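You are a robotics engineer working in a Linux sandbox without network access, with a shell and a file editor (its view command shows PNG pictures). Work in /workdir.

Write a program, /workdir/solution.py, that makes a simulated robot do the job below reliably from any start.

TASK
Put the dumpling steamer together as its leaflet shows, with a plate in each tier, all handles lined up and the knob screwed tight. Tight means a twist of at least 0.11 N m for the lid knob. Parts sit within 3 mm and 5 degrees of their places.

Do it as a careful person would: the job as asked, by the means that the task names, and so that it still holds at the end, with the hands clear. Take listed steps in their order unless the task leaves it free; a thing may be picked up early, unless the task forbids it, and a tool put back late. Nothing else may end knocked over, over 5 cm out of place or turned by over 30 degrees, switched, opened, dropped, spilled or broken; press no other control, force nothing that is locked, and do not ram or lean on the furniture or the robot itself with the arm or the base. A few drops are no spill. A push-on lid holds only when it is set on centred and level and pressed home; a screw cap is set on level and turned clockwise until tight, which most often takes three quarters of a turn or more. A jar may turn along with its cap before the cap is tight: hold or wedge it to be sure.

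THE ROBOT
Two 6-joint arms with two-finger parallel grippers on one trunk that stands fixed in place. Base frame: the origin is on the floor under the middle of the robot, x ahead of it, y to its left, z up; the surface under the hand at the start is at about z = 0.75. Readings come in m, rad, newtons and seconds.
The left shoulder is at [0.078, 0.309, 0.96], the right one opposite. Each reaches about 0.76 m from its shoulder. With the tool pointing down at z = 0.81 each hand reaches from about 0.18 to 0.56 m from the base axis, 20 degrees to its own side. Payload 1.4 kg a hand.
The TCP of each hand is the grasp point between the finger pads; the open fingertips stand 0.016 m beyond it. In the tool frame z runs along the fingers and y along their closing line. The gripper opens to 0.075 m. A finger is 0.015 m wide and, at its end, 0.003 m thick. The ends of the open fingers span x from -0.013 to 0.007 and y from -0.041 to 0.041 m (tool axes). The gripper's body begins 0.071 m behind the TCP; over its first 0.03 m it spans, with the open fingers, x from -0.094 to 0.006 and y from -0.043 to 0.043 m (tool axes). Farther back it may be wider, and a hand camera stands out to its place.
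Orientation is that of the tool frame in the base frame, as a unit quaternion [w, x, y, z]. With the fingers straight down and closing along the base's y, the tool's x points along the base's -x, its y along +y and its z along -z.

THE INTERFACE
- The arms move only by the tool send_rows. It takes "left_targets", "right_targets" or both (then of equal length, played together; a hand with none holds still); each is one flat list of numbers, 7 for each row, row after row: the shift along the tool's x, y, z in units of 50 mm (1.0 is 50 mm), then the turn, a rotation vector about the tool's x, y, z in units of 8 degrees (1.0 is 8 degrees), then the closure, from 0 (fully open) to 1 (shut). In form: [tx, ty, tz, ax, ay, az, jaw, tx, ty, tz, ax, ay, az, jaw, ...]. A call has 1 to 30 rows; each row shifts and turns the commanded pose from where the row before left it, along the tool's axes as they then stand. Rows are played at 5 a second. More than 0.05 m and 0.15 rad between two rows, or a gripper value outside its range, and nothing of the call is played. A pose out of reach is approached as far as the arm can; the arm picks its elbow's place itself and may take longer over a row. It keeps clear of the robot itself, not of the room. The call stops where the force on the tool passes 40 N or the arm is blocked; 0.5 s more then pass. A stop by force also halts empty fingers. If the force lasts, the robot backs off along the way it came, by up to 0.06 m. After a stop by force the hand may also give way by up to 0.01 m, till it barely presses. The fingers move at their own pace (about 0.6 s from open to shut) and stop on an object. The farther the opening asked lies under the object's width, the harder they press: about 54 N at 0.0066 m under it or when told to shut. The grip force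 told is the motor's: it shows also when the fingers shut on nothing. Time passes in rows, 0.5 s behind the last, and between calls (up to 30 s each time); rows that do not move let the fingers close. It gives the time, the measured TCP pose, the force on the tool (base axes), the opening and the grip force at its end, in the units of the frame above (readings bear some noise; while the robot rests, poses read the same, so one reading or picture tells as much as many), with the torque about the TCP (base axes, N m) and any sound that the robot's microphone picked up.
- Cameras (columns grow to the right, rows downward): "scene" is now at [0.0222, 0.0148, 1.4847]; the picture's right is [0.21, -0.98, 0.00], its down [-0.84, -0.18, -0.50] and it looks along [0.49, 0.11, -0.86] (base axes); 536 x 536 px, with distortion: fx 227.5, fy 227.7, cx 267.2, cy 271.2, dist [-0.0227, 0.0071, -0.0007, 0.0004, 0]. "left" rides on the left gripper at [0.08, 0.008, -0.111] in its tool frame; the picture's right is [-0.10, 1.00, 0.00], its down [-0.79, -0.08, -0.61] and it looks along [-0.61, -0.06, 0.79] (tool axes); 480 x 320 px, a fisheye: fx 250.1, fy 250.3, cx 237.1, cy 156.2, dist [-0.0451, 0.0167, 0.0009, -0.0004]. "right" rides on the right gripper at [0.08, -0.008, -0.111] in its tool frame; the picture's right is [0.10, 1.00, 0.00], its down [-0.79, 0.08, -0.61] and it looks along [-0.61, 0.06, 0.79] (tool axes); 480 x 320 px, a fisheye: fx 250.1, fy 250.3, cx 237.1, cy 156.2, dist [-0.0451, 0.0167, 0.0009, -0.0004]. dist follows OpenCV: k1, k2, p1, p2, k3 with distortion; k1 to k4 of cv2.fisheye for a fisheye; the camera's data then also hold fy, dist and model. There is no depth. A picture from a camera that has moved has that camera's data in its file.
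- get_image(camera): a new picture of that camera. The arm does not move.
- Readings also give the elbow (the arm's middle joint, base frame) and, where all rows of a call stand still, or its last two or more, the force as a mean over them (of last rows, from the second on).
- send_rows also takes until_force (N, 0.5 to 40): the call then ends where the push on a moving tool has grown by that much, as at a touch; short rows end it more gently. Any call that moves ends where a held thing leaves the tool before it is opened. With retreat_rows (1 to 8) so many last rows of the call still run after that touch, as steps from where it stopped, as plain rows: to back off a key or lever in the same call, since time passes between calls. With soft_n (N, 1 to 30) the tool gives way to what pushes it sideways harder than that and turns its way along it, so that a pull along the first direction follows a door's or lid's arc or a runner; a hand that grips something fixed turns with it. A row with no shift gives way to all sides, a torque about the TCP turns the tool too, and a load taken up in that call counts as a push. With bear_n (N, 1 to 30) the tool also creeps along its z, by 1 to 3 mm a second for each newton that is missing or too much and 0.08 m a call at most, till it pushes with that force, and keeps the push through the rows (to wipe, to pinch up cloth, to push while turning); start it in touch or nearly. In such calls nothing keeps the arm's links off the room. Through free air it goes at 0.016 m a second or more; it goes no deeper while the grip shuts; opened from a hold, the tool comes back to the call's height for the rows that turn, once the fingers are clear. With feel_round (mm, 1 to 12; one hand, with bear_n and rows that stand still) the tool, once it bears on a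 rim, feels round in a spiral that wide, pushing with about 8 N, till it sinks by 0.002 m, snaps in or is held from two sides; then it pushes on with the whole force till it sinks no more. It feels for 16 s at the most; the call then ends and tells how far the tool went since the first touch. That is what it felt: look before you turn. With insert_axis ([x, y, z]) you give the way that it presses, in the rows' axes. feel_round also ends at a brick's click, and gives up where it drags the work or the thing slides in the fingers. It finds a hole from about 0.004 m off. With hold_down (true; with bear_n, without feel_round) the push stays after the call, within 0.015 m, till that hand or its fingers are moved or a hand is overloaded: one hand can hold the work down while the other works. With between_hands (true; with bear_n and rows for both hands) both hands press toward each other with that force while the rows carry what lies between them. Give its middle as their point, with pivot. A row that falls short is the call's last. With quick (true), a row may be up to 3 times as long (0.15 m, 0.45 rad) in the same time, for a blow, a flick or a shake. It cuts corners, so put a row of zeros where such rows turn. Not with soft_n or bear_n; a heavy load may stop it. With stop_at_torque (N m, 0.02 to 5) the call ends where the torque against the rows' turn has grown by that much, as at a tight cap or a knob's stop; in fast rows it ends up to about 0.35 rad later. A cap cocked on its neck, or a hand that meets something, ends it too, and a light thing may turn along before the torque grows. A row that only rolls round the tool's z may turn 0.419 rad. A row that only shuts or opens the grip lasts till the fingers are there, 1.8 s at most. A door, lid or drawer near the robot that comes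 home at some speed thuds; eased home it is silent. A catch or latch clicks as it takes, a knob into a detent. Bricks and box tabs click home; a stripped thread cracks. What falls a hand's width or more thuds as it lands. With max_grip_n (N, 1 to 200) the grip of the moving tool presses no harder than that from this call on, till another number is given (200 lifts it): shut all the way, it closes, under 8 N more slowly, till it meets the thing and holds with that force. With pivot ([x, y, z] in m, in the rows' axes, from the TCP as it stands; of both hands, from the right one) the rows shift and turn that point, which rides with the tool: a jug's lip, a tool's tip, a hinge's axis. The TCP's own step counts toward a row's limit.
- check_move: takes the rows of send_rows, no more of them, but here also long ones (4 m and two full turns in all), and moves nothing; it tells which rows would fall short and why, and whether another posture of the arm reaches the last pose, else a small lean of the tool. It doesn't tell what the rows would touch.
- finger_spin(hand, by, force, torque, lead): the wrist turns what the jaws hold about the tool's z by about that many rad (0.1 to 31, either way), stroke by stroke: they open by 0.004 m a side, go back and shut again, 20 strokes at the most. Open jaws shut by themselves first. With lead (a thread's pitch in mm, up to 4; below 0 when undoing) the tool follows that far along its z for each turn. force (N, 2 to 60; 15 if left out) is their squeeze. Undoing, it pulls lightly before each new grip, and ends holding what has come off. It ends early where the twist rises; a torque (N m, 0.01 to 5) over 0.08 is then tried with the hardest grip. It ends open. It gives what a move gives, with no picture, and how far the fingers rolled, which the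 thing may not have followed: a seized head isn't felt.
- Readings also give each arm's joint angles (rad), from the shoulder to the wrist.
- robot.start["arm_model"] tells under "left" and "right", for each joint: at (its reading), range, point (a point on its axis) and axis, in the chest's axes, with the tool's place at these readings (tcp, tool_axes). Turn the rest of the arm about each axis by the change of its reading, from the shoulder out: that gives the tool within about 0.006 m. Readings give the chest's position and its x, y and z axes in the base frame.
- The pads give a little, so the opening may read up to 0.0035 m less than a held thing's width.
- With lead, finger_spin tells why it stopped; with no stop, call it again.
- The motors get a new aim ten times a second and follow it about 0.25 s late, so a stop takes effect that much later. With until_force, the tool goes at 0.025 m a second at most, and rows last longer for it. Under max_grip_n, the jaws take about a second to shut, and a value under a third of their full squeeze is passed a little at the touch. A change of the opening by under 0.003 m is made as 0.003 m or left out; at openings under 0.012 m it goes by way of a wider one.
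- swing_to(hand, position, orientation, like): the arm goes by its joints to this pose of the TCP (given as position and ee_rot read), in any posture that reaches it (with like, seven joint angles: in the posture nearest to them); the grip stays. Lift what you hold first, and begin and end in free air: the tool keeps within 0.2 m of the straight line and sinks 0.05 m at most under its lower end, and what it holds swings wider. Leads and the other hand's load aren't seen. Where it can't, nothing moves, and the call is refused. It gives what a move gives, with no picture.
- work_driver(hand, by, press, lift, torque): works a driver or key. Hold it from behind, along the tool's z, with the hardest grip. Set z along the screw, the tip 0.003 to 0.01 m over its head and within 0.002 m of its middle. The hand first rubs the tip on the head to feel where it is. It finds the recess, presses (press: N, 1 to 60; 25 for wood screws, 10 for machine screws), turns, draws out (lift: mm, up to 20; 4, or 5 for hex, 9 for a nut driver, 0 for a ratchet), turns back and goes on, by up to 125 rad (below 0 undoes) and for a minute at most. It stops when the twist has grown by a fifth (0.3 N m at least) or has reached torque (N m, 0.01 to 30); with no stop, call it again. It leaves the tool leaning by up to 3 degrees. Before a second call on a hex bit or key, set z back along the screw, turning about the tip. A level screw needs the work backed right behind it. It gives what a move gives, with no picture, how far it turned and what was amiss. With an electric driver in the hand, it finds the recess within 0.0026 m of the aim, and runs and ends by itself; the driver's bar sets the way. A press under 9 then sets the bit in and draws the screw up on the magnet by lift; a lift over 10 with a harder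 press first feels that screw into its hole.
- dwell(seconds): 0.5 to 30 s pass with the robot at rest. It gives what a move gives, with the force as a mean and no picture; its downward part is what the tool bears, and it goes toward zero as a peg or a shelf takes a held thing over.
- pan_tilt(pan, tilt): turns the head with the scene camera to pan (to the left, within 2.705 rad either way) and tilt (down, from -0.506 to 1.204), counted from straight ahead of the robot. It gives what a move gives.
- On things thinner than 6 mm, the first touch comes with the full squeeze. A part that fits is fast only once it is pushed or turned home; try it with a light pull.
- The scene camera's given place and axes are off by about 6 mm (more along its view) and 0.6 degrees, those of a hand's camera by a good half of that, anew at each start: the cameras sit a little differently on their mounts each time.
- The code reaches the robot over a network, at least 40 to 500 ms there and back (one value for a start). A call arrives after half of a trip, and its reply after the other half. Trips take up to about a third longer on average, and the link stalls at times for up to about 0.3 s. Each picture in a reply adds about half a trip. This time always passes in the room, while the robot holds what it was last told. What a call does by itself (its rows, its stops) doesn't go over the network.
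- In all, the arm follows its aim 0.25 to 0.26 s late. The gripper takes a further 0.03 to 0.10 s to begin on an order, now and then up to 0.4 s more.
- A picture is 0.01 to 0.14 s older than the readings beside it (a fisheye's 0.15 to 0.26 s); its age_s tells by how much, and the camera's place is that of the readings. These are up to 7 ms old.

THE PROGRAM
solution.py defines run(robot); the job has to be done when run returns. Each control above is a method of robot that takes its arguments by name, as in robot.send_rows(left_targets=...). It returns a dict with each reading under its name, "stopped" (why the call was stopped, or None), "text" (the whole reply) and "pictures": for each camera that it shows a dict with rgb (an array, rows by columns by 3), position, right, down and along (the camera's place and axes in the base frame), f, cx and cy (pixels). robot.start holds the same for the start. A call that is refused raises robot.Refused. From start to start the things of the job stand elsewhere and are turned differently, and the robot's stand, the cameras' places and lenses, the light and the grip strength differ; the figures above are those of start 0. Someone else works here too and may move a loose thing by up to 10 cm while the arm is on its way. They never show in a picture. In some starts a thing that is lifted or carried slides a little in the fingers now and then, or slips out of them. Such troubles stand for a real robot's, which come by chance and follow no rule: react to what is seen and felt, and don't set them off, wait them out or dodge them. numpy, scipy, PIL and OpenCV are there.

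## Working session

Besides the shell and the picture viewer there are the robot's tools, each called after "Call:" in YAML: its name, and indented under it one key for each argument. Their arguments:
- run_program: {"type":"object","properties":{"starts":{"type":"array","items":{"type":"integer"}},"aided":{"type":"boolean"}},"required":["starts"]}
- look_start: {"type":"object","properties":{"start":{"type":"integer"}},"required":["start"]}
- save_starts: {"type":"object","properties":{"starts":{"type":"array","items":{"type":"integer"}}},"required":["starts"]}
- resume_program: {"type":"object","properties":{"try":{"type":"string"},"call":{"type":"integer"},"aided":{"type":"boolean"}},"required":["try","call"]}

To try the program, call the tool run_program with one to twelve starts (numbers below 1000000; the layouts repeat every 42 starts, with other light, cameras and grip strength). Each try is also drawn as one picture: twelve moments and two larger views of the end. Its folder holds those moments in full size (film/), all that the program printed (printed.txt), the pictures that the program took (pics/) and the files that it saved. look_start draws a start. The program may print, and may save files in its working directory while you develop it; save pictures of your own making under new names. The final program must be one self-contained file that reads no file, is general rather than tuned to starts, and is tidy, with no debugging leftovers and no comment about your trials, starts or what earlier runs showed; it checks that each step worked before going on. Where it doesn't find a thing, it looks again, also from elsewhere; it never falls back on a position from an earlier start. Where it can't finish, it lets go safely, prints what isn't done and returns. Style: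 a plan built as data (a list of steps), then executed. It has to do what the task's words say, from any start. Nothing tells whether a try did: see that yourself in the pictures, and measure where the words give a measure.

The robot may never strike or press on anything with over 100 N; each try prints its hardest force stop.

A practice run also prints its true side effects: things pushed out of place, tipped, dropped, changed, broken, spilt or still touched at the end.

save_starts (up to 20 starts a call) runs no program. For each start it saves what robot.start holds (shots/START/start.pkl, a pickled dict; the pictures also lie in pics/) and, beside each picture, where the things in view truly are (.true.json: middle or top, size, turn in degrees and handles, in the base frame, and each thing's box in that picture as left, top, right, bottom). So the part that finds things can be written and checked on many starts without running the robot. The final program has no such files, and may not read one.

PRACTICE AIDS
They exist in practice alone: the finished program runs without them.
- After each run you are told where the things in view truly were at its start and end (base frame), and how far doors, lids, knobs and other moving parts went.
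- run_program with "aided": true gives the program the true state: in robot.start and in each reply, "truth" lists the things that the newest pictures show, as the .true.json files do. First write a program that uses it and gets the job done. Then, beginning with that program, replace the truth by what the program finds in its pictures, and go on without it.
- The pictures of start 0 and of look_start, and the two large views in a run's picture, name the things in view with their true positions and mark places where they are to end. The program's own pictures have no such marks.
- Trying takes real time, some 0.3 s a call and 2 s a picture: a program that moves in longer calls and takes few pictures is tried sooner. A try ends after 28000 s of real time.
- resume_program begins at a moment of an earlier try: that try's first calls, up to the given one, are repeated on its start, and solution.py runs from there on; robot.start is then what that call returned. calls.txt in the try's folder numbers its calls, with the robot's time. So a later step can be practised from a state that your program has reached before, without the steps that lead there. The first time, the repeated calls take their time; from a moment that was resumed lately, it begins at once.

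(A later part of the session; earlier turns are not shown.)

```bash
cd /workdir; cat src/b_shapes.py src/i_carry.py; cat dev/z_debug.py; cat dev/resume.sh; cat dev/sm.sh
```

```text
# ---------------------------------------------------------------- the parts

@dataclass
class Shape:
    """A part about the middle of its underside: z is its axis, x runs through its handles."""
    radius: float
    height: float
    solid: list                                  # rings that it fills: inner and outer radius, from, to
    rings: list = field(default_factory=list)    # visible circles: radius, height, half thickness, weight
    walls: list = field(default_factory=list)    # tubes: radius, from, to
    discs: list = field(default_factory=list)    # flat rings: inner radius, outer radius, height
    blacks: list = field(default_factory=list)   # convex black bodies, as points
    steels: list = field(default_factory=list)   # convex bright bodies that only hide others
    lines: list = field(default_factory=list)    # borders of black faces, as chains of points
    handle_z: float = 0.

    @cached_property
    def surface(self):
        points = [lathe([(outer, low), (outer, high)], 24 if outer > 20 else 8) for _, outer, low, high in self.solid]
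        if self.handle_z:
            points += [rounded_box((side * 86, 0, self.handle_z / MM), (8, 18, 5), 0)[::26] for side in (1, -1)]
        return np.vstack(points)

    @cached_property
    def pieces(self):
        """Convex bodies that together cover the part."""
        bodies = self.blacks + self.steels
        for inner, outer, low, high in self.solid:
            corners = lathe(itertools.product((inner, outer), (low, high)), 24).reshape(4, 24, 3)
            bodies += [corners[:, [k - 1, k]].reshape(-1, 3) for k in range(24)] if inner else [corners[2:].reshape(-1, 3)]
        return bodies

    def distance(self, points):
        """How far points in the part's frame lie outside it; below zero they lie within."""
        x, y, z = np.moveaxis(points / MM, -1, 0)
        r = np.hypot(x, y)
        boxes = [(np.maximum(inner - r, r - outer) if inner else r - outer, np.maximum(low - z, z - high))
                 for inner, outer, low, high in self.solid]
        if self.handle_z:
            boxes.append((np.abs(np.abs(x) - 83) - 11, np.abs(y) - 18, np.abs(z - self.handle_z / MM) - 5))
        return np.min([np.linalg.norm(np.maximum(box, 0), axis=0) + np.minimum(np.max(box, 0), 0) for box in boxes], 0) * MM


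def handles(z):
    return dict(handle_z=z * MM,
                blacks=[rounded_box((side * 85.9, 0, z), (8.1, 17.7, 5), 3.4) for side in (1, -1)],
                steels=[rounded_box((side * 75.5, 0, z), (4.5, 12, 2.5), .3) for side in (1, -1)])


SHAPES = {
    'pot': Shape(72 * MM, 70 * MM, [(69, 72, 0, 70), (0, 72, 0, 3)],
                 rings=[(71, 69.6, .85, 1), (72, 1.8, 0, .4)],
                 walls=[(71, 0, 67)], discs=[(0, 70, 2)], **handles(55.1)),
    'tier': Shape(72 * MM, 52 * MM, [(69, 72, 10, 52), (61, 68, 0, 13)],
                  rings=[(71, 51.7, .85, 1), (61.8, 12.9, 0, .6), (69.2, 13.8, 0, .4), (71.8, 9.4, 0, .4), (61.8, 0, 0, .5)],
                  walls=[(71, 11, 49), (65, 1, 11)], discs=[(63, 71, 12)], **handles(39.4)),
    'lid': Shape(72 * MM, 44 * MM, [(0, 72, 10, 17), (0, 68, 0, 10), (0, 62, 0, 23), (0, 48, 0, 28), (0, 30, 0, 32), (0, 3, 0, 44)],
                 rings=[(72, 11.9, 0, 1)],
                 walls=[(66.5, 1, 10)], discs=[(0, 71, 11), (0, 60, 18), (0, 45, 24), (0, 25, 29)], **handles(15.1)),
    'plate': Shape(67 * MM, 25 * MM, [(0, 67, 0, 3), (0, 8, 0, 25)],
                   rings=[(67, 2.6, 0, 1), (62.2, 2, 0, .5)], discs=[(0, 66, 1)],
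                   blacks=[lathe([(8.1, 20.6), (8.1, 25.1)]), lathe([(6.8, 4), (6.8, 20.6)])]),
    'knob': Shape(16 * MM, 24 * MM, [(0, 16, 15, 24), (0, 11, 0, 15)],
                  blacks=[lathe([(15.4, 14.7), (15.4, 22.15), (14.2, 23.75)]), lathe([(10.75, .25), (10.75, 14.7)])]),
}

# The border of an open finger as its hand's camera sees it, in the tool's frame.
FINGER_BORDER = np.array([(-41, 38.2, -31), (-29.8, 38.3, -13.3), (-15.6, 37.3, 1.9), (-3.6, 37.4, 15.6),
                          (4.9, 37.9, 16.7), (6, 40.2, 16.9), (5.9, 45.2, -9.8), (6.2, 50, -22.8), (5.6, 60.9, -47)]) * MM
SHAPES['fingers'] = Shape(0, 0, [], lines=[FINGER_BORDER, FINGER_BORDER[::-1] * [1, -1, 1]])

# Sections of a finger from its tip back: z, x from, x to, thickness (mm).
FINGER = [(16.5, -4, 6, 3), (2, -16, 6, 5.5), (-10, -27, 6, 8), (-23, -36, 6, 12.5), (-47, -52, 6, 24), (-71, -62, 6, 26)]
BODY = rounded_box((-44, 0, -86), (50, 45, 15), 0)
RACK = rounded_box((0, 0, -70), (6, 45, 10), 0)
WRIST = np.array([-44, 0, -166]) * MM
OPEN = 75 * MM


def finger_pieces(opening):
    for side in (1, -1):
        for piece in (FINGER[:3], FINGER[2:5], FINGER[4:]):
            yield np.array([(x, side * (opening / 2 / MM + y), z)
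                            for z, x0, x1, thick in piece for x in (x0, x1) for y in (0, thick)]) * MM


@dataclass(eq=False)
class Part:
    kind: str
    T: np.ndarray
    faint: bool = False    # only the head has seen it, and not clearly

    @property
    def shape(self):
        return SHAPES[self.kind]

    @property
    def p(self):
        return self.T[:3, 3]

    @property
    def middle(self):
        return apply(self.T, UP * .75 * self.shape.height)

    @property
    def bottom(self):
        return apply(self.T, self.shape.surface)[:, 2].min()

    def if_at(self, T, planner, *arguments):
        """What a planner would find for this part if it lay at T."""
        before, self.T = self.T, T
        found = planner(self, *arguments)
        self.T = before
        return found


ON_SIDE, ON_RIM, ON_HEAD = 71 * DEG, 97 * DEG, np.pi    # how far the knob's axis leans when it does not stand upright


def resting(kind, p, yaw, turn):
    """The frame of a part that is tipped by `turn`, then swung by `yaw`, and rests at p."""
    part = Part(kind, level(p, yaw) @ frame(R=rot(turn)))
    return shifted(part.T, p - np.array([*part.middle[:2], part.bottom]))
    # ------------------------------------------------------------ picking up and setting down

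    def pick(self, way):
        hand, part, grip = self.hands[way.side], way.part, way.grip
        kind = part.kind
        sigma = spread_of(3, 3, 1 if kind == 'knob' else 3, 5)
        self.failed.append(part.T @ grip)
        self.park(self.other_hand(hand))
        hand.set_jaws(OPENING[kind])
        self.travel(hand, back_off(part.T @ grip, .055))
        try:
            self.look(hand, [part], sigma, 10 * DEG, () if kind == 'knob' else LEANS)
        except Trouble:
            self.forget(part)
            raise
        if not has_room(hand.side, kind, part.T, pick_frames(part.T, grip), self.others(part), 2 * MM):
            raise Trouble(f'there is no room to take the {kind}')
        hand.reach(back_off(part.T @ grip, .025), 3 * MM)
        self.look(hand, [part], sigma)
        hand.reach(back_off(part.T @ grip, .025), 2 * MM)
        hand.move([back_off(part.T @ grip, .012), part.T @ grip], **SLOW, until_force=20)
        for _ in range(3):
            self.look(hand, [part], sigma)
            if miss(hand.T, part.T @ grip) < 1.7 * MM:
                break
            hand.reach(part.T @ grip, 1.2 * MM)
        hand.take(part, SQUEEZE[kind])
        self.lifted = kind
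        hand.move([shifted(hand.T, UP * .035)], step=.01)
        hand.view()
        self.failed.pop()
        return hand

    def release(self, hand):
        hand.let_go(OPENING[hand.load.kind])
        hand.move([back_off(hand.T, .012), back_off(hand.T, .04)], step=.008)

    def set_down(self, hand, goal):
        """Sets the load on the table or on a board; which of them it is shows at the touch."""
        part = hand.load
        self.failed.append(goal @ hand.grip)
        self.travel(hand, shifted(goal @ hand.grip, UP * .03))
        hand.view()
        hand.reach(shifted(goal @ hand.grip, UP * .016), 2 * MM)
        for height in np.arange(6, -13, -3) * MM:
            hand.move([shifted(goal @ hand.grip, UP * height)], step=2.5 * MM, until_force=20, onward=True)
            if (hand.read - hand.aim)[2, 3] > 5 * MM:
                break
        hand.move([shifted(hand.true(hand.aim), (hand.read - hand.aim)[2, 3] * .7 * UP)], **SLOW, onward=True)
        part.T = shifted(goal, (part.p - goal[:3, 3]) * [1, 1, 0])
        self.release(hand)
        self.failed.pop()

    def free_places(self, part, stack):
        """(cost, frame) for spots where a part has room. Edges under it, a long way and this stack's shadow cost."""
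        others, radius = self.others(part), part.shape.radius
        shade = cv2.GaussianBlur(np.log(from_above(self.scene, self.scene.grey, TABLE) + 20), (0, 0), 1.5)
        size = 2 * int((radius + .008 + .02 * (part.kind == 'knob')) / CELL) + 1
        rough = cv2.dilate(np.hypot(*np.gradient(shade)), cv2.getStructuringElement(cv2.MORPH_ELLIPSE, (size, size)))
        border = cv2.convexHull(np.float32(np.vstack(self.on_table)))
        spots = np.dstack([GRID, np.full(rough.shape, TABLE + BOARD / 2)])[::4, ::4].reshape(-1, 3)
        cost = (np.clip(rough[::4, ::4].ravel() / .02 - 1, 0, 1.5) * (4 if part.kind == 'knob' else 1)
                + 2 * np.linalg.norm(spots - stack[0].p, axis=1) + 2 * hidden(spots, self.scene.T[:3, 3], stack)
                + sum(np.linalg.norm((spots - T[:3, 3])[:, :2], axis=1) < .08 for T in self.failed))
        cost[[cv2.pointPolygonTest(border, tuple(p[:2]), True) < min(.03, radius) for p in spots]] = np.inf
        for other in others:
            footprint = apply(inverse(other.T), spots) * [1, 1, 0] + UP * (other.shape.handle_z or 1 * MM)
            room = other.shape.distance(footprint) - radius
            cost[room < .02 + .02 * bool(part.shape.handle_z)] = np.inf
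            cost += (part.kind == 'knob') * np.maximum(.12 - room, 0) * (25 if other is stack[0] else 5)
        places = []
        while np.isfinite(cost.min()):
            best = cost.argmin()
            places.append((cost[best], level(spots[best])))
            cost[np.linalg.norm(spots - spots[best], axis=1) < .05] = np.inf
        return places

    def to_stack(self, part, stack, sides=SIGN):
        """The easiest way to carry a part onto this stack with one grip."""
        others = stack + [other for other in self.loose if other is not part]
        return transfer(part, turns_of(part.kind, self.place_for(part.kind, stack)), True, others, self.failed, sides=sides)

    def relays(self, part, stack):
        """(cost, way) for carrying a part to spots from which another grip can take it onto this stack."""
        return [(way.cost + then.cost + cost + 1.5, way) for cost, spot in self.free_places(part, stack)[:20]
                for way in transfer(part, all_round(spot, 12), False, self.others(part), self.failed)
                for then in part.if_at(way.goal, self.to_stack, stack)]

    def plan_transfer(self, parts):
        """The best next move that brings one of these parts to the stack. A part that would be hard to get later goes first."""
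        def can_start(way):
            return self.free_way(self.hands[way.side], back_off(way.part.T @ way.grip, .055))

        kind = parts[0].kind
        if kind == 'knob' and tilt_of(parts[0].T) > ON_SIDE / 2:
            ways = self.rightings(parts[0], self.stack)
        else:
            ways = [(way.cost, way) for part in parts for side in SIGN
                    for way in self.to_stack(part, self.stack, [side]) if can_start(way)]
            if min([cost for cost, _ in ways], default=np.inf) > 3.5:
                ways += [way for part in parts for way in self.relays(part, self.stack)]
        later = {part: min([way.cost for way in self.to_stack(part, self.stack_before(kind))] + [4]) for part in parts}
        for _, way in sorted(ways, key=lambda way: way[0] - .9 * later[way[1].part]):
            if can_start(way):
                return way
        raise Trouble(f'no {kind} is within reach')

    def find(self, kind):
        """The loose parts of a kind; one that has landed on the stack comes before all others."""
        for look in [self.survey] * 3 + [lambda: self.search(kind)]:
            look()
            parts = list(filter(self.is_there, [part for part in self.loose if part.kind == kind]))
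            if parts and (kind != 'knob' or self.study_knob(parts[0])):
                return [part for part in parts if self.on_stack(part)] or parts
        raise Trouble(f'no {kind} is found')

    def fetch(self, parts):
        """Picks up one of these parts with a grip that suits its place. Returns the hand and that place."""
        for _ in range(6):
            way = self.plan_transfer(parts)
            hand = self.pick(way)
            if way.final:
                return hand, way.goal
            self.set_down(hand, way.goal)
            parts = self.find(way.part.kind)
        raise Trouble(f'the {way.part.kind} cannot be brought to the stack')


# ======== development hooks
import sys, pickle, os, time, traceback
np.set_printoptions(precision=1, suppress=True, linewidth=200, floatmode='fixed')
_KIND={'steamer pot':'pot','steamer tier':'tier','steamer lid':'lid','perforated plate':'plate','lid knob':'knob'}
class _D: truth=[]; t=0; n=0; calls=0; pic=0; job=None; f=None; last={}
def note(*a):
    if _D.f is None: _D.f=open('trace.txt','w')
    print(f'{_D.t:6.1f} c{_D.calls}',*a,file=_D.f,flush=True)
def _who(n=2,m=3):
    f=sys._getframe(n); out=[]
    while f and len(out)<m:
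        if not f.f_code.co_name.startswith(('_','<')): out.append(f.f_code.co_name)
        f=f.f_back
    return '<'.join(out)
def _true(part):
    c=apply(part.T,UP*part.shape.height/2)
    ts=[t for t in _D.truth if _KIND.get(t['name'])==part.kind]
    return min(ts,key=lambda t:np.linalg.norm(t['centre']-c)) if ts else None
def _err(part):
    t=_true(part)
    if not t: return ''
    c=apply(part.T,UP*part.shape.height/2)
    return f"{part.kind} err {(c-t['centre'])/MM} yaw {wrap(yaw_of(part.T)-t['yaw']*DEG,np.pi)/DEG if part.shape.handle_z else 0:.1f} tilt {tilt_of(part.T)/DEG:.1f}/{t['tilt']}"
def _rel(a,b):
    ta,tb=_true(a),_true(b)
    if not ta or not tb: return ''
    return f"TRUE {a.kind}-{b.kind} {(np.array(ta['centre'])-tb['centre'])/MM-UP*(a.shape.height-b.shape.height)/2/MM} yaw {wrap((ta['yaw']-tb['yaw'])*DEG,np.pi)/DEG:.0f} tilt {ta['tilt']} EST {(apply(a.T,UP*a.shape.height/2)-UP*a.shape.height/2-b.p)/MM} yaw {wrap(yaw_of(a.T)-yaw_of(b.T),np.pi)/DEG:.1f} tilt {tilt_of(a.T)/DEG:.1f}"
def _draw(view,parts,around=(),sc=2,im=None):
    if im is None:
        im=cv2.resize((255*(view.rgb[...,::-1]/255.)**.8).astype(np.uint8),None,fx=sc,fy=sc,interpolation=cv2.INTER_CUBIC)
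    m=cv2.resize(view.open,None,fx=sc,fy=sc,interpolation=cv2.INTER_NEAREST); im[cv2.Canny(m*255,50,100)>0]=(255,128,0)
    for e in edges_of(view,parts,around):
        if not len(e.pixels): continue
        o,b=e.match(.8)
        for q,a,bb in zip(e.pixels,e.along,b):
            q=(q+.5)*sc-.5; cv2.line(im,tuple(((q-a*sc*.6)*16).astype(int)),tuple(((q+a*sc*.6)*16).astype(int)),(0,255,0) if bb>.4 else (0,0,255),1,cv2.LINE_AA,4)
    return im
def _save(view,im,tag):
    os.makedirs('fits',exist_ok=True)
    im=np.ascontiguousarray(im[::-1,::-1]) if view.fisheye else im.copy()
    cv2.putText(im,f'{_D.pic} {tag}',(5,22),0,.7,(0,255,255),2); cv2.imwrite(f'fits/{_D.pic:03d}.jpg',im,[1,85])
_locate=locate
def locate(view,parts,sigma,around=(),reach=9*DEG,leans=()):
    t0=time.process_time(); rel=inverse(view.T)@parts[-1].T
    case=dict(T=view.T,pivot=view.pivot,vsigma=view.sigma,open=np.packbits(view.open),parts=[(p.kind,p.T) for p in parts],sigma=sigma,around=[(p.kind,p.T) for p in around],reach=reach,leans=leans,pic=_D.pic,who=_who(),truth=_D.truth)
    h=_D.job.hands.get(_D.cam); case.update(read=h.read,mount=h.mount,side=h.side)
    q=_locate(view,parts,sigma,around,reach,leans)
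    d,a=gap(rel,inverse(view.T)@parts[-1].T)
    s=support(view,parts,around).sum(0)
    case.update(q=q,T2=view.T,parts2=[p.T for p in parts]); pickle.dump(case,open('cases.pkl','ab'))
    note(f'  pic{_D.pic} {_who()} q {q:.2f} ({s[0,1]:.0f}+{s[1,1]:.0f}) moved {d/MM:.1f} {a/DEG:.1f} {_err(parts[-1]) if "find_load" not in _who() else parts[-1].kind} [{time.process_time()-t0:.1f}s]')
    view._im=_draw(view,parts,around,im=getattr(view,'_im',None)); _save(view,view._im,f'{_who()} {q:.2f}')
    return q
def _wrap(cls,name,after):
    f=getattr(cls,name)
    def _g(self,*a,**k):
        r=f(self,*a,**k); after(self,r,*a,**k); return r
    setattr(cls,name,_g)
def _after_trust(h,r,view):
    b=h.error_at(h.read); s=f'    bias {b[0]/MM} {b[1]/DEG}'
    if h.load and _D.job.stack: s+=' '+_rel(h.load,_D.job.stack[0] if h.load.kind!='knob' else _D.job.stack[-1])
    note(s)
_wrap(Hand,'trust',_after_trust)
def _after_load(h,r,view):
    g=inverse(h.grip); note(f'    in hand {g[:3,3]/MM} z {g[:3,2]*57.3} w {h.width/MM:.1f}')
_wrap(Hand,'find_load',_after_load)
def _after_move(h,r,way,**k):
    e=(h.read-h.aim)[:3,3]/MM; s=''
    if h.load and _D.job.stack and apart(h.load.T,_D.job.stack[0].T)<.03: s=_rel(h.load,_D.job.stack[0] if h.load.kind!='knob' else _D.job.stack[-1])
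    note(f'{h.side} {_who(3,2)} n{len(way)} to {(h.T[:3,3]/MM).round().astype(int)} off {e} {gap(h.read,h.aim)[1]/DEG:.1f} F {np.array(h.reading("contact_force"))} Tz {h.reading("ft_torque")[2]:.2f} {s}')
_wrap(Hand,'move',_after_move)
_wrap(Hand,'set_jaws',lambda h,r,o,*a,**k:note(f'{h.side} jaws {o/MM:.0f} -> {h.width/MM:.1f} {h.reading("grip_force")}'))
_wrap(Hand,'calibrate',lambda h,r:note(f'{h.side} mount {r} {(h.mount-MOUNT[h.side])[:3,3]/MM}'))
def _after_survey(j,r,*a):
    note('SURVEY stack',len(j.stack),_err(j.stack[0]) if j.stack else '')
    if not j.stack or len(j.stack)==1 or j.failures:
        for p in j.loose: note('   ',(p.p/MM).round().astype(int),_err(p) or p.kind)
    pickle.dump(dict(calls=_D.calls,pic=_D.pic,T=j.scene.T,stack=[(p.kind,p.T) for p in j.stack],loose=[(p.kind,p.T) for p in j.loose],on_table=j.on_table,truth=_D.truth,head_bias=j.head_bias,hands={s:(h.mount,h.errors) for s,h in j.hands.items()}),open('surveys.pkl','ab'))
    _save(j.scene,_draw(j.scene,j.stack+j.loose),'survey')
_wrap(Job,'survey',_after_survey)
def _after_plan(j,w):
    T=w.part.T@w.grip; G=w.goal@w.grip
    note(f'PLAN {w.part.kind} {w.side} final {w.final} cost {w.cost:.1f} from {(w.part.p/MM).round()} to {(w.goal[:3,3]/MM).round()} tilt {np.arccos(-T[2,2])/DEG:.0f} yaw {np.arctan2(-T[0,1],T[1,1])/DEG:.0f} -> {np.arctan2(-G[0,1],G[1,1])/DEG:.0f}')
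_pick=Job.pick
def _pick2(self,w): _after_plan(self,w); return _pick(self,w)
Job.pick=_pick2
_poses=knob_poses
def knob_poses(view,knob,around):
    global locate
    l=locate; locate=_locate; r=_poses(view,knob,around); locate=l
    b=max(r,key=lambda f:f[0]); note(f'  pic{_D.pic} POSES',' '.join(f'{q*100:.0f}' for q,_ in r),_err(Part('knob',b[1])))
    T=view.T; p=Part('knob',b[1]); _locate(view,[p],spread_of(1,1,.5,2),around,10*DEG); _save(view,_draw(view,[p]),'poses'); view.T=T
    return r
_wrap(Job,'misfit',lambda j,r,p:note(f'    misfit {_who(3,2)} {r:.2f} {_rel(p,j.handled[-1])}'))
_wrap(Job,'__init__',lambda j,r,*a:setattr(_D,'job',j))
def _stack_truth(j):
    ts=[t for t in _D.truth if t['name'] in _KIND]; pot=[t for t in ts if 'pot' in t['name']] 
    if not pot: return ''
    pot=pot[0]; c=np.array(pot['centre'])
    on=sorted([t for t in ts if np.linalg.norm((t['centre']-c)[:2])<.02 and t is not pot and 'plate' not in t['name']],key=lambda t:t['foot_top_z'][0])
    return ' '.join(f"{_KIND[t['name']][0]}({(t['centre'][0]-c[0])*1e3:.0f},{(t['centre'][1]-c[1])*1e3:.0f};{wrap(t['yaw']-pot['yaw'],180):.0f})" for t in on)+f" pot {pot['centre'][:2]} {pot['yaw']}"
def _after_read(j,_r,views):
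    pot=j.stack[0]
    note('    STACK est',' '.join(f"{p.kind[0]}({(p.p-pot.p)[0]/MM:.1f},{(p.p-pot.p)[1]/MM:.1f};{twist_of(p,pot)/DEG:.1f})" for p in j.handled[1:]),'TRUE',_stack_truth(j))
    for k,view in enumerate(views): _D.pic-=1-k; _save(view,_draw(view,j.handled),'read_stack'); _D.pic+=1-k
_wrap(Job,'read_stack',_after_read)
_wrap(Job,'lean_from',lambda j,r,p,v:r>1.8*DEG and note(f'    LEAN {j.stack.index(p)} {r/DEG:.1f}'))
_is_seen=is_seen
def is_seen(f): note(f'    SEEN q {quality(f):.2f} black {f[1,0]:.0f}/{f[1,1]:.0f}'); return _is_seen(f)
def _knob_truth():
    k=[t for t in _D.truth if t['name']=='lid knob']; l=[t for t in _D.truth if t['name']=='steamer lid']
    return f"TRUE knob z {(k[0]['centre'][2]-l[0]['centre'][2])*1e3+10:.0f} rel yaw {(k[0]['yaw']-l[0]['yaw'])%360:.0f} lid {l[0]['centre']} yaw {l[0]['yaw']} tilt {l[0]['tilt']}" if k and l else ''
_wrap(Job,'read_knob',lambda j,r,*a:note(f'KNOB {r/MM:.1f} screwed {j.screwed/DEG:.0f}',_knob_truth()))
_wrap(Job,'stroke',lambda j,r,*a:note(f'STROKE {r[0]/DEG:.0f} {r[1]}'))
_wrap(Job,'plan_stroke',lambda j,g:note('STROKEPLAN',len(g),np.arccos(-g[0,2,2])/DEG,np.arctan2(-g[[0,-1],0,1],g[[0,-1],1,1])/DEG))
_attempt=attempt
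def attempt(job,name,*a):
    note('STEP',name); r=_attempt(job,name,*a); note('DONE' if r else 'FAILED',name)
    _snap(job); return r
def _snap(job):
    import copy
    st=dict(calls=_D.calls,wall=Room.wall,job={k:v for k,v in job.__dict__.items() if k not in('robot','hands','scene','stack','loose','ghosts')},ghosts=[(p.kind,p.T) for p in job.ghosts],stack=[(p.kind,p.T) for p in job.stack],loose=[(p.kind,p.T) for p in job.loose],
        scene=(_D.scene_pic,job.scene.T),hands={s:{k:v for k,v in h.__dict__.items() if k not in('robot','load')} for s,h in job.hands.items()})
    pickle.dump(st,open(f'snap{_D.calls}.pkl','wb'))
def _restore(robot,path):
    st=pickle.load(open(path,'rb')); job=Job(robot); job.__dict__.update(st['job'])
    job.stack=[Part(*x) for x in st['stack']]; job.loose=[Part(*x) for x in st['loose']]; job.ghosts=[Part(*x) for x in st.get('ghosts',[])]
    _D.scene_pic=st['scene'][0]; job.scene=View(st['scene'][0]); job.scene.T=st['scene'][1]
    for s,h in job.hands.items(): h.__dict__.update(st['hands'][s])
    _D.calls=st['calls']; Room.wall=st.get('wall',Room.wall); return job
_init=Trouble.__init__
def _trouble(self,*a): note('TROUBLE',*a,_who()); _init(self,*a)
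Trouble.__init__=_trouble
class _Robot:
    def __init__(s,r): s.r=r; s.start=r.start; s.Refused=r.Refused; _D.truth=r.start.get('truth',[])
    def __getattr__(s,name):
        def _call(**k):
            rep=getattr(s.r,name)(**k); _D.calls+=1; _D.t=rep.get('time_s',_D.t); _D.truth=rep.get('truth',_D.truth)
            extra=[l for l in rep['text'].split('\n') if not l.startswith(('left_','right_','chest','head','time','left joints','right joints','taken'))]
            if extra: note('  TEXT',[e[:200] for e in extra])
            pickle.dump((name,k,{a:b for a,b in rep.items() if a not in('pictures','text')},_who(2,4)),open('calls.pkl','ab'))
            for c,p in rep.get('pictures',{}).items():
                _D.pic+=1; _D.cam=c; _D.scene_pic=p if c=='scene' else getattr(_D,'scene_pic',None); pickle.dump((_D.pic,c,p),open('pics.pkl','ab'))
            return rep
        return _call
_run=run
def run(robot):
    try: _run(_Robot(robot))
    except Exception: note(traceback.format_exc()); print(traceback.format_exc()[-600:])
    print('time',_D.t,'calls',_D.calls,'pics',_D.pic,'cpu',round(time.process_time()))
def _all_truth(j):
    ts=[t for t in _D.truth if t['name'] in _KIND]; pot=[t for t in ts if 'pot' in t['name']]
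    if not pot: return ''
    c=np.array(pot[0]['centre']); on=sorted([t for t in ts if np.linalg.norm((t['centre']-c)[:2])<.02 and t is not pot[0]],key=lambda t:t['foot_top_z'][0])
    return ' '.join(f"{_KIND[t['name']][0]}({(t['centre'][0]-c[0])*1e3:.0f},{(t['centre'][1]-c[1])*1e3:.0f})" for t in on)+f" pot {pot[0]['centre'][:2]}"
_centre=Job.centre
def _centre2(j,hand,*x):
    a=_all_truth(j); r=_centre(j,hand,*x); note('CENTRE',a,'->',_all_truth(j),'|',_stack_truth(j)); return r
_wrap(Hand,'creep',lambda h,r,p:note('  CREEP',p[:2]/MM,h.T[:2,3]/MM,_all_truth(_D.job)))
Job.centre=_centre2
#!/bin/bash
# usage: resume.sh RUN SNAP first_step_index [extra.py]  -> builds a dev solution that goes on from a snapshot
cd /workdir
cat > /tmp/resume.py <<EOT
def _run(robot):
    job=_restore(robot,'/workdir/runs/$1/snap$2.pkl')
    for step in PLAN[$3:]:
        if not attempt(job,*step): print('Not done',step[0]); return
EOT
shift; shift; shift
./build.sh dev /tmp/resume.py "$@"
#!/bin/bash
# short summary of runs
for r in "$@"; do for d in /workdir/runs/${r}*; do echo "== $(basename $d)"; grep "${G:-TROUBLE\|FAILED\|Error\|line [0-9]}" $d/trace.txt | grep -v 'torque grew' | cut -c1-${W:-190}; done; done
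```

```bash
cd /workdir; ls runs | tail -12; for s in 28 33; do echo == $s; awk '/STEP screw/{f=1} f' runs/048_start$s/trace.txt | grep "STEP\|STROKE\|KNOB\|STACK\|TROUBLE\|jaws" | grep -v "left jaws" | cut -c1-200; done
```

```text
043_start30
043_start33
043_start35
043_start39
044_start68
045_start28
046_start28
047_start35
048_start22
048_start28
048_start33
048_start35
== 28
 832.5 c475 STEP screw the knob tight
 839.8 c480     STACK est t(1.3,1.6;-0.5) t(2.0,1.8;-0.3) t(0.5,1.0;-0.1) l(2.3,1.2;-0.0) TRUE t(1,1;0) t(1,2;0) t(-1,1;1) l(1,0;0) k(1,0;-1) pot [0.426, 0.117] -90.0
 867.4 c489 right jaws 0 -> 35.6 36.5
 868.7 c490 right jaws 39 -> 38.7 0.0
 868.7 c490 STROKEPLAN 12 24.99999999999999 [ 30.0 -80.0]
 872.9 c493 KNOB 34.5 screwed 0 TRUE knob z 36 rel yaw 358 lid [0.427, 0.117, 0.958] yaw -90.0 tilt 0
 874.9 c495 KNOB 34.3 screwed 0 TRUE knob z 36 rel yaw 358 lid [0.427, 0.117, 0.958] yaw -90.0 tilt 0
 877.8 c497 KNOB 34.4 screwed 0 TRUE knob z 36 rel yaw 358 lid [0.427, 0.117, 0.958] yaw -90.0 tilt 0
 881.5 c499 KNOB 34.9 screwed 0 TRUE knob z 36 rel yaw 358 lid [0.427, 0.117, 0.958] yaw -90.0 tilt 0
 885.6 c501 KNOB 34.6 screwed 0 TRUE knob z 36 rel yaw 358 lid [0.427, 0.117, 0.958] yaw -90.0 tilt 0
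 896.8 c505 STROKE 110 False
 902.0 c507 KNOB 34.5 screwed 110 TRUE knob z 36 rel yaw 250 lid [0.427, 0.117, 0.958] yaw -91.0 tilt 0
 914.0 c511 STROKE 109 False
 919.2 c513 KNOB 34.1 screwed 218 TRUE knob z 36 rel yaw 143 lid [0.427, 0.116, 0.958] yaw -92.0 tilt 0
 932.5 c518 STROKE 108 False
 937.8 c520 KNOB 33.9 screwed 326 TRUE knob z 35 rel yaw 35 lid [0.428, 0.117, 0.958] yaw -92.0 tilt 0
 949.5 c525 STROKE 108 False
 954.7 c527 KNOB 33.4 screwed 434 TRUE knob z 35 rel yaw 287 lid [0.428, 0.116, 0.958] yaw -92.0 tilt 0
 966.3 c531 STROKE 107 False
 971.5 c533 KNOB 33.0 screwed 540 TRUE knob z 35 rel yaw 181 lid [0.428, 0.116, 0.958] yaw -92.0 tilt 0
 982.6 c538 STROKE 107 False
 987.8 c540 KNOB 32.8 screwed 648 TRUE knob z 34 rel yaw 74 lid [0.428, 0.115, 0.958] yaw -92.0 tilt 0
 999.8 c544 STROKE 107 False
1005.2 c546 KNOB 32.7 screwed 755 TRUE knob z 34 rel yaw 328 lid [0.429, 0.116, 0.958] yaw -93.0 tilt 0
1017.2 c551 STROKE 107 False
1022.4 c553 KNOB 32.2 screwed 862 TRUE knob z 34 rel yaw 220 lid [0.428, 0.116, 0.958] yaw -92.0 tilt 0
1034.3 c558 STROKE 107 False
1039.5 c560 KNOB 31.8 screwed 969 TRUE knob z 33 rel yaw 114 lid [0.429, 0.115, 0.958] yaw -93.0 tilt 0
1051.9 c564 STROKE 106 False
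1057.1 c566 KNOB 31.7 screwed 1076 TRUE knob z 33 rel yaw 8 lid [0.429, 0.115, 0.958] yaw -93.0 tilt 0
1068.3 c571 STROKE 106 False
1073.5 c573 KNOB 31.2 screwed 1182 TRUE knob z 33 rel yaw 262 lid [0.429, 0.115, 0.958] yaw -93.0 tilt 0
1084.8 c577 STROKE 107 False
1090.0 c579 KNOB 30.8 screwed 1289 TRUE knob z 33 rel yaw 155 lid [0.429, 0.115, 0.958] yaw -93.0 tilt 0
1112.4 c584 STROKE 107 False
1117.6 c586 KNOB 30.7 screwed 1396 TRUE knob z 32 rel yaw 48 lid [0.429, 0.115, 0.958] yaw -93.0 tilt 0
1133.4 c590 TROUBLE the left hand stopped in row 29 (left hand): the torque grew by the amount asked; the commanded pose is now the measured one play<move<stroke
1134.4 c591 STROKE 53 True
1137.5 c593 KNOB 30.6 screwed 1449 TRUE knob z 32 rel yaw 359 lid [0.432, 0.116, 0.958] yaw -96.0 tilt 0
1142.4 c596 TROUBLE the left hand stopped in row 3 (left hand): the torque grew by the amount asked; the commanded pose is now the measured one play<move<stroke
1143.4 c597 STROKE 1 True
1146.8 c599 right jaws 75 -> 74.6 0.0
1148.8 c600 STEP straighten the stack
1154.6 c605     STACK est t(1.7,0.8;-0.8) t(3.2,-0.1;-1.4) t(4.7,0.1;-6.0) l(5.0,0.3;-6.6) TRUE t(1,0;-1) t(3,0;-1) t(4,-1;-6) l(5,-1;-7) k(5,-1;-8) pot [0.426, 0.117] -90.0
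1181.9 c616 right jaws 0 -> 35.6 35.8
1183.0 c619     STACK est t(1.3,0.5;-0.1) t(3.1,-0.7;-1.5) t(4.2,-0.7;-6.7) l(2.5,0.7;-6.1) TRUE t(1,0;-1) t(3,0;-2) t(4,-1;-6) l(5,-1;-7) k(5,-1;-8) pot [0.426, 0.117] -90.0
1189.3 c622     STACK est t(0.8,0.3;0.1) t(2.6,-0.8;-0.8) t(3.1,-1.4;-6.8) l(0.2,0.8;-5.5) TRUE t(0,0;0) t(2,-1;-1) t(3,-1;-5) l(4,-1;-6) k(4,-1;-7) pot [0.426, 0.117] -90.0
1196.1 c625     STACK est t(0.6,0.5;0.3) t(3.0,-0.9;-0.6) t(3.2,-1.5;-6.7) l(-1.1,1.0;-4.9) TRUE t(1,0;0) t(2,-1;0) t(3,-1;-5) l(5,-1;-6) k(5,-1;-7) pot [0.426, 0.117] -90.0
1202.5 c628     STACK est t(0.5,0.5;0.2) t(2.9,-0.9;-0.6) t(3.2,-1.8;-6.9) l(-2.3,1.7;17.1) TRUE t(1,0;0) t(2,-1;0) t(3,-1;-5) l(5,-1;-6) k(5,-1;-7) pot [0.426, 0.117] -90.0
1209.2 c629 right jaws 75 -> 74.9 0.1
1213.5 c633     STACK est t(0.6,0.7;-0.0) t(2.1,-0.4;-0.9) t(3.1,-0.8;-5.5) l(3.6,-0.1;-5.8) TRUE t(0,0;0) t(2,-1;0) t(3,-1;-5) l(4,-1;-6) k(4,-1;-7) pot [0.426, 0.117] -90.0
1244.7 c648 right jaws 0 -> 35.9 35.6
1245.8 c651     STACK est t(1.5,0.4;-0.9) t(2.3,1.4;-2.1) t(3.5,0.5;-12.0) l(2.8,-0.9;-7.8) TRUE t(1,0;-1) t(2,2;-1) t(7,7;34) pot [0.428, 0.117] -91.0
1252.4 c654     STACK est t(1.6,0.4;-0.9) t(1.3,1.0;-0.8) t(4.0,1.1;-9.9) l(1.0,-4.1;-4.1) TRUE t(1,0;-1) t(1,2;0) t(6,7;35) pot [0.428, 0.117] -91.0
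1259.0 c657     STACK est t(1.6,0.3;-0.7) t(0.5,0.4;-0.6) t(3.6,1.0;-10.1) l(0.3,-5.5;-4.3) TRUE t(1,0;-1) t(0,1;0) t(5,6;35) pot [0.428, 0.117] -91.0
1265.4 c658 right jaws 75 -> 74.9 0.0
1269.7 c662     STACK est t(1.4,0.1;-0.6) t(0.6,0.9;-0.3) t(3.4,1.7;17.9) l(1.3,-6.4;-18.8) TRUE t(2,0;-1) t(1,1;0) t(6,6;35) pot [0.427, 0.117] -91.0
1283.0 c664 TROUBLE the right camera does not find the knob where it is expected look<hold<align
1288.5 c667 right jaws 75 -> 74.9 0.1
1293.6 c672     STACK est t(2.0,0.3;-0.7) t(1.5,0.9;-0.4) t(3.5,2.3;29.2) l(1.3,-9.3;-12.6) TRUE t(2,0;-1) t(1,1;0) t(6,6;35) pot [0.427, 0.117] -91.0
1307.4 c674 TROUBLE the right camera does not find the knob where it is expected look<hold<align
1313.0 c677 right jaws 75 -> 74.9 0.1
1318.3 c682     STACK est t(1.6,-0.0;-0.6) t(1.3,0.7;-0.4) t(2.9,1.9;29.3) l(0.7,-9.6;-12.8) TRUE t(2,0;-1) t(1,1;0) t(6,6;35) pot [0.427, 0.117] -91.0
1337.6 c687 TROUBLE the right camera does not find the knob where it is expected look<hold<align
1341.6 c690 right jaws 75 -> 74.9 0.1
1346.7 c695     STACK est t(1.6,0.0;-0.8) t(0.8,0.4;-0.6) t(1.6,1.4;29.6) l(1.1,-10.6;-13.2) TRUE t(2,0;-1) t(1,1;0) t(6,6;35) pot [0.427, 0.117] -91.0
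1366.6 c700 TROUBLE the right camera does not find the knob where it is expected look<hold<align
1370.6 c703 right jaws 75 -> 74.9 0.0
1375.5 c708     STACK est t(1.1,0.4;-0.6) t(0.7,0.8;-0.6) t(1.7,2.3;29.5) l(0.4,-10.6;-13.9) TRUE t(2,0;-1) t(1,1;0) t(6,6;35) pot [0.427, 0.117] -91.0
1395.2 c713 TROUBLE the right camera does not find the knob where it is expected look<hold<align
1395.2 c713 STEP hands clear
1399.2 c716 right jaws 75 -> 74.9 0.0
== 33
 883.9 c446 STEP screw the knob tight
 886.2 c447 right jaws 75 -> 75.0 0.1
 893.9 c451     STACK est t(-0.1,-0.1;0.4) t(0.6,0.4;0.5) t(0.9,0.3;0.3) l(3.2,1.1;0.2) TRUE t(-1,0;1) t(-1,0;1) t(-1,0;1) l(1,0;1) k(1,0;-41) pot [0.352, 0.101] -89.0
 922.4 c460 right jaws 0 -> 35.7 33.7
 923.9 c461 right jaws 39 -> 38.9 0.1
 923.9 c461 STROKEPLAN 12 20.000000000000032 [ 20.0 -90.0]
 929.1 c464 KNOB 34.5 screwed 0 TRUE knob z 36 rel yaw 138 lid [0.353, 0.102, 0.958] yaw -89.0 tilt 0
 931.6 c466 KNOB 34.1 screwed 0 TRUE knob z 36 rel yaw 138 lid [0.353, 0.102, 0.958] yaw -89.0 tilt 0
 935.1 c468 KNOB 33.9 screwed 0 TRUE knob z 36 rel yaw 138 lid [0.353, 0.102, 0.958] yaw -89.0 tilt 0
 939.6 c470 KNOB 34.5 screwed 0 TRUE knob z 36 rel yaw 138 lid [0.353, 0.102, 0.958] yaw -89.0 tilt 0
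 944.3 c472 KNOB 34.7 screwed 0 TRUE knob z 36 rel yaw 138 lid [0.353, 0.102, 0.958] yaw -89.0 tilt 0
 957.2 c477 STROKE 109 False
 962.7 c479 KNOB 34.4 screwed 109 TRUE knob z 36 rel yaw 31 lid [0.353, 0.102, 0.958] yaw -90.0 tilt 0
 974.8 c483 STROKE 108 False
 980.3 c485 KNOB 34.1 screwed 216 TRUE knob z 36 rel yaw 284 lid [0.353, 0.1, 0.958] yaw -91.0 tilt 0
 994.5 c490 STROKE 107 False
1000.0 c492 KNOB 34.0 screwed 324 TRUE knob z 35 rel yaw 177 lid [0.354, 0.101, 0.958] yaw -91.0 tilt 0
1012.7 c497 STROKE 107 False
1018.2 c499 KNOB 33.5 screwed 431 TRUE knob z 35 rel yaw 70 lid [0.354, 0.1, 0.958] yaw -91.0 tilt 0
1031.6 c504 STROKE 107 False
1037.1 c506 KNOB 33.3 screwed 538 TRUE knob z 35 rel yaw 323 lid [0.354, 0.1, 0.958] yaw -91.0 tilt 0
1048.9 c509 STROKE 107 False
1054.4 c511 KNOB 33.2 screwed 646 TRUE knob z 34 rel yaw 215 lid [0.354, 0.101, 0.958] yaw -91.0 tilt 0
1064.8 c514 STROKE 107 False
1070.3 c516 KNOB 32.8 screwed 753 TRUE knob z 34 rel yaw 107 lid [0.353, 0.1, 0.958] yaw -90.0 tilt 0
1081.9 c520 STROKE 107 False
1087.4 c522 KNOB 32.5 screwed 860 TRUE knob z 34 rel yaw 1 lid [0.354, 0.1, 0.958] yaw -91.0 tilt 0
1101.3 c527 STROKE 107 False
1106.8 c529 KNOB 32.2 screwed 968 TRUE knob z 33 rel yaw 254 lid [0.354, 0.1, 0.958] yaw -91.0 tilt 0
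1120.9 c534 STROKE 107 False
1126.4 c536 KNOB 31.8 screwed 1074 TRUE knob z 33 rel yaw 147 lid [0.354, 0.099, 0.958] yaw -91.0 tilt 0
1138.5 c540 STROKE 107 False
1144.0 c542 KNOB 31.6 screwed 1181 TRUE knob z 33 rel yaw 40 lid [0.354, 0.1, 0.958] yaw -91.0 tilt 0
1154.8 c545 STROKE 107 False
1160.2 c547 KNOB 31.2 screwed 1288 TRUE knob z 33 rel yaw 293 lid [0.355, 0.099, 0.958] yaw -91.0 tilt 0
1181.8 c552 STROKE 106 False
1187.3 c554 KNOB 31.0 screwed 1394 TRUE knob z 32 rel yaw 188 lid [0.354, 0.1, 0.958] yaw -91.0 tilt 0
1202.1 c556 TROUBLE the left hand stopped in row 30 (left hand): the torque grew by the amount asked; the commanded pose is now the measured one play<move<stroke
1203.3 c557 STROKE 53 True
1206.8 c559 KNOB 30.8 screwed 1448 TRUE knob z 32 rel yaw 138 lid [0.357, 0.1, 0.958] yaw -95.0 tilt 0
1214.1 c563 TROUBLE the left hand stopped in row 3 (left hand): the torque grew by the amount asked; the commanded pose is now the measured one play<move<stroke
1215.3 c564 STROKE 2 True
1219.0 c566 right jaws 75 -> 74.8 0.0
1221.0 c567 STEP straighten the stack
1227.3 c572     STACK est t(0.3,0.1;-0.3) t(3.1,0.5;-1.8) t(3.7,0.7;-6.6) l(5.5,1.2;-7.6) TRUE t(0,0;0) t(2,0;-1) t(4,0;-6) l(5,0;-7) k(5,0;-49) pot [0.352, 0.101] -89.0
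1255.1 c580 right jaws 0 -> 35.7 34.2
1256.5 c583     STACK est t(0.4,0.3;-0.4) t(2.3,-0.1;-2.2) t(4.4,0.4;-7.3) l(5.3,0.6;-7.5) TRUE t(1,0;1) t(3,0;0) t(4,0;-5) l(6,0;-6) k(6,0;-48) pot [0.352, 0.101] -89.0
1263.6 c586     STACK est t(0.4,0.4;-0.4) t(2.5,-0.1;-1.0) t(4.4,0.6;-6.4) l(5.6,0.8;-6.9) TRUE t(1,0;1) t(3,0;1) t(4,0;-5) l(6,1;-6) k(6,1;-48) pot [0.352, 0.101] -89.0
1271.0 c589     STACK est t(0.3,0.2;-0.2) t(1.4,-0.7;-0.6) t(3.4,0.4;-6.3) l(4.4,0.4;-6.7) TRUE t(1,0;1) t(2,0;1) t(3,0;-4) l(5,0;-5) k(5,0;-48) pot [0.352, 0.101] -89.0
1278.4 c592     STACK est t(0.3,0.2;-0.3) t(1.4,-0.8;-0.5) t(3.3,0.2;-6.3) l(4.3,0.3;-6.7) TRUE t(1,0;1) t(2,-1;1) t(3,0;-4) l(5,0;-6) k(5,0;-48) pot [0.352, 0.101] -89.0
1285.8 c593 right jaws 75 -> 74.5 0.1
1290.5 c597     STACK est t(0.5,0.1;0.2) t(1.9,-0.4;-0.1) t(3.3,0.0;-5.3) l(4.8,0.4;-6.1) TRUE t(1,0;1) t(2,-1;1) t(3,0;-4) l(5,0;-6) k(5,0;-48) pot [0.352, 0.101] -89.0
1320.1 c607 right jaws 0 -> 35.7 34.1
1321.4 c610     STACK est t(0.2,0.3;-0.4) t(1.0,-0.6;-1.4) t(3.0,-0.0;-6.9) l(4.0,0.1;-7.1) TRUE t(1,0;1) t(1,-1;0) t(3,0;-5) l(5,0;-6) k(5,0;-48) pot [0.352, 0.101] -89.0
1328.8 c613     STACK est t(0.3,0.3;-0.3) t(1.2,-0.6;-0.9) t(3.2,0.1;-6.5) l(4.1,0.2;-6.7) TRUE t(1,0;1) t(2,-1;1) t(3,0;-5) l(5,0;-6) k(5,0;-48) pot [0.352, 0.101] -89.0
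1336.0 c616     STACK est t(0.3,0.2;-0.4) t(1.2,-0.3;-0.7) t(3.2,0.5;-6.3) l(4.3,0.4;-6.6) TRUE t(1,0;1) t(2,0;1) t(3,0;-4) l(5,0;-5) k(5,0;-47) pot [0.352, 0.101] -89.0
1343.2 c619     STACK est t(0.3,0.1;-0.4) t(1.3,-0.4;-0.7) t(3.3,0.5;-6.4) l(4.4,0.4;-6.6) TRUE t(1,0;1) t(2,0;1) t(3,0;-4) l(5,0;-5) k(5,0;-47) pot [0.352, 0.101] -89.0
1350.8 c620 right jaws 75 -> 74.5 0.1
1355.4 c624     STACK est t(0.5,0.2;0.1) t(1.7,0.2;0.3) t(3.3,0.8;-5.1) l(4.9,1.3;-5.8) TRUE t(1,0;1) t(2,0;1) t(3,0;-4) l(5,0;-5) k(5,0;-47) pot [0.352, 0.101] -89.0
1383.3 c632 right jaws 0 -> 35.7 34.4
1385.1 c635     STACK est t(0.4,0.0;-0.4) t(1.7,0.3;0.1) t(1.7,0.1;-1.6) l(3.7,0.0;-2.4) TRUE t(1,0;1) t(2,0;1) t(2,0;0) l(3,0;-1) k(3,0;-43) pot [0.352, 0.101] -89.0
1392.5 c638     STACK est t(0.2,-0.1;-0.4) t(1.5,0.1;0.1) t(1.7,-0.3;-0.9) l(3.9,-0.3;-1.9) TRUE t(1,0;1) t(2,0;1) t(2,0;0) l(3,0;-1) k(3,0;-43) pot [0.352, 0.101] -89.0
1400.0 c641     STACK est t(-0.1,-0.1;-0.4) t(1.2,0.2;0.2) t(1.5,-0.0;-0.5) l(3.6,-0.2;-1.8) TRUE t(1,0;1) t(2,0;1) t(2,0;0) l(3,0;-1) k(3,0;-43) pot [0.352, 0.101] -89.0
1407.4 c644     STACK est t(-0.5,0.4;-0.4) t(0.7,0.8;0.4) t(0.7,0.3;-0.4) l(3.3,0.2;-1.7) TRUE t(1,0;1) t(2,0;1) t(1,0;0) l(3,0;-1) k(3,0;-43) pot [0.352, 0.101] -89.0
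1414.9 c645 right jaws 75 -> 74.8 0.1
1419.4 c649     STACK est t(0.6,0.3;0.2) t(1.3,0.3;0.7) t(1.6,0.4;-0.2) l(3.5,0.4;-1.5) TRUE t(1,0;1) t(2,0;1) t(1,0;0) l(3,0;-1) k(3,0;-43) pot [0.352, 0.101] -89.0
1448.6 c658 right jaws 0 -> 35.7 34.4
1449.8 c661     STACK est t(0.0,-0.1;-0.2) t(1.2,0.6;0.1) t(1.1,0.3;-0.3) l(-0.5,-0.3;-0.4) TRUE t(1,0;1) t(2,0;1) t(1,0;0) l(-1,0;0) k(-1,0;-42) pot [0.352, 0.101] -89.0
1457.2 c662 right jaws 75 -> 74.8 0.1
1461.7 c666     STACK est t(0.2,0.3;0.3) t(1.4,0.5;0.4) t(1.1,0.3;-0.2) l(-1.0,0.5;0.1) TRUE t(1,0;1) t(2,0;1) t(1,0;0) l(-1,0;1) k(-1,0;-41) pot [0.352, 0.101] -89.0
1461.7 c666 STEP hands clear
1477.9 c669 right jaws 75 -> 74.8 0.0
```

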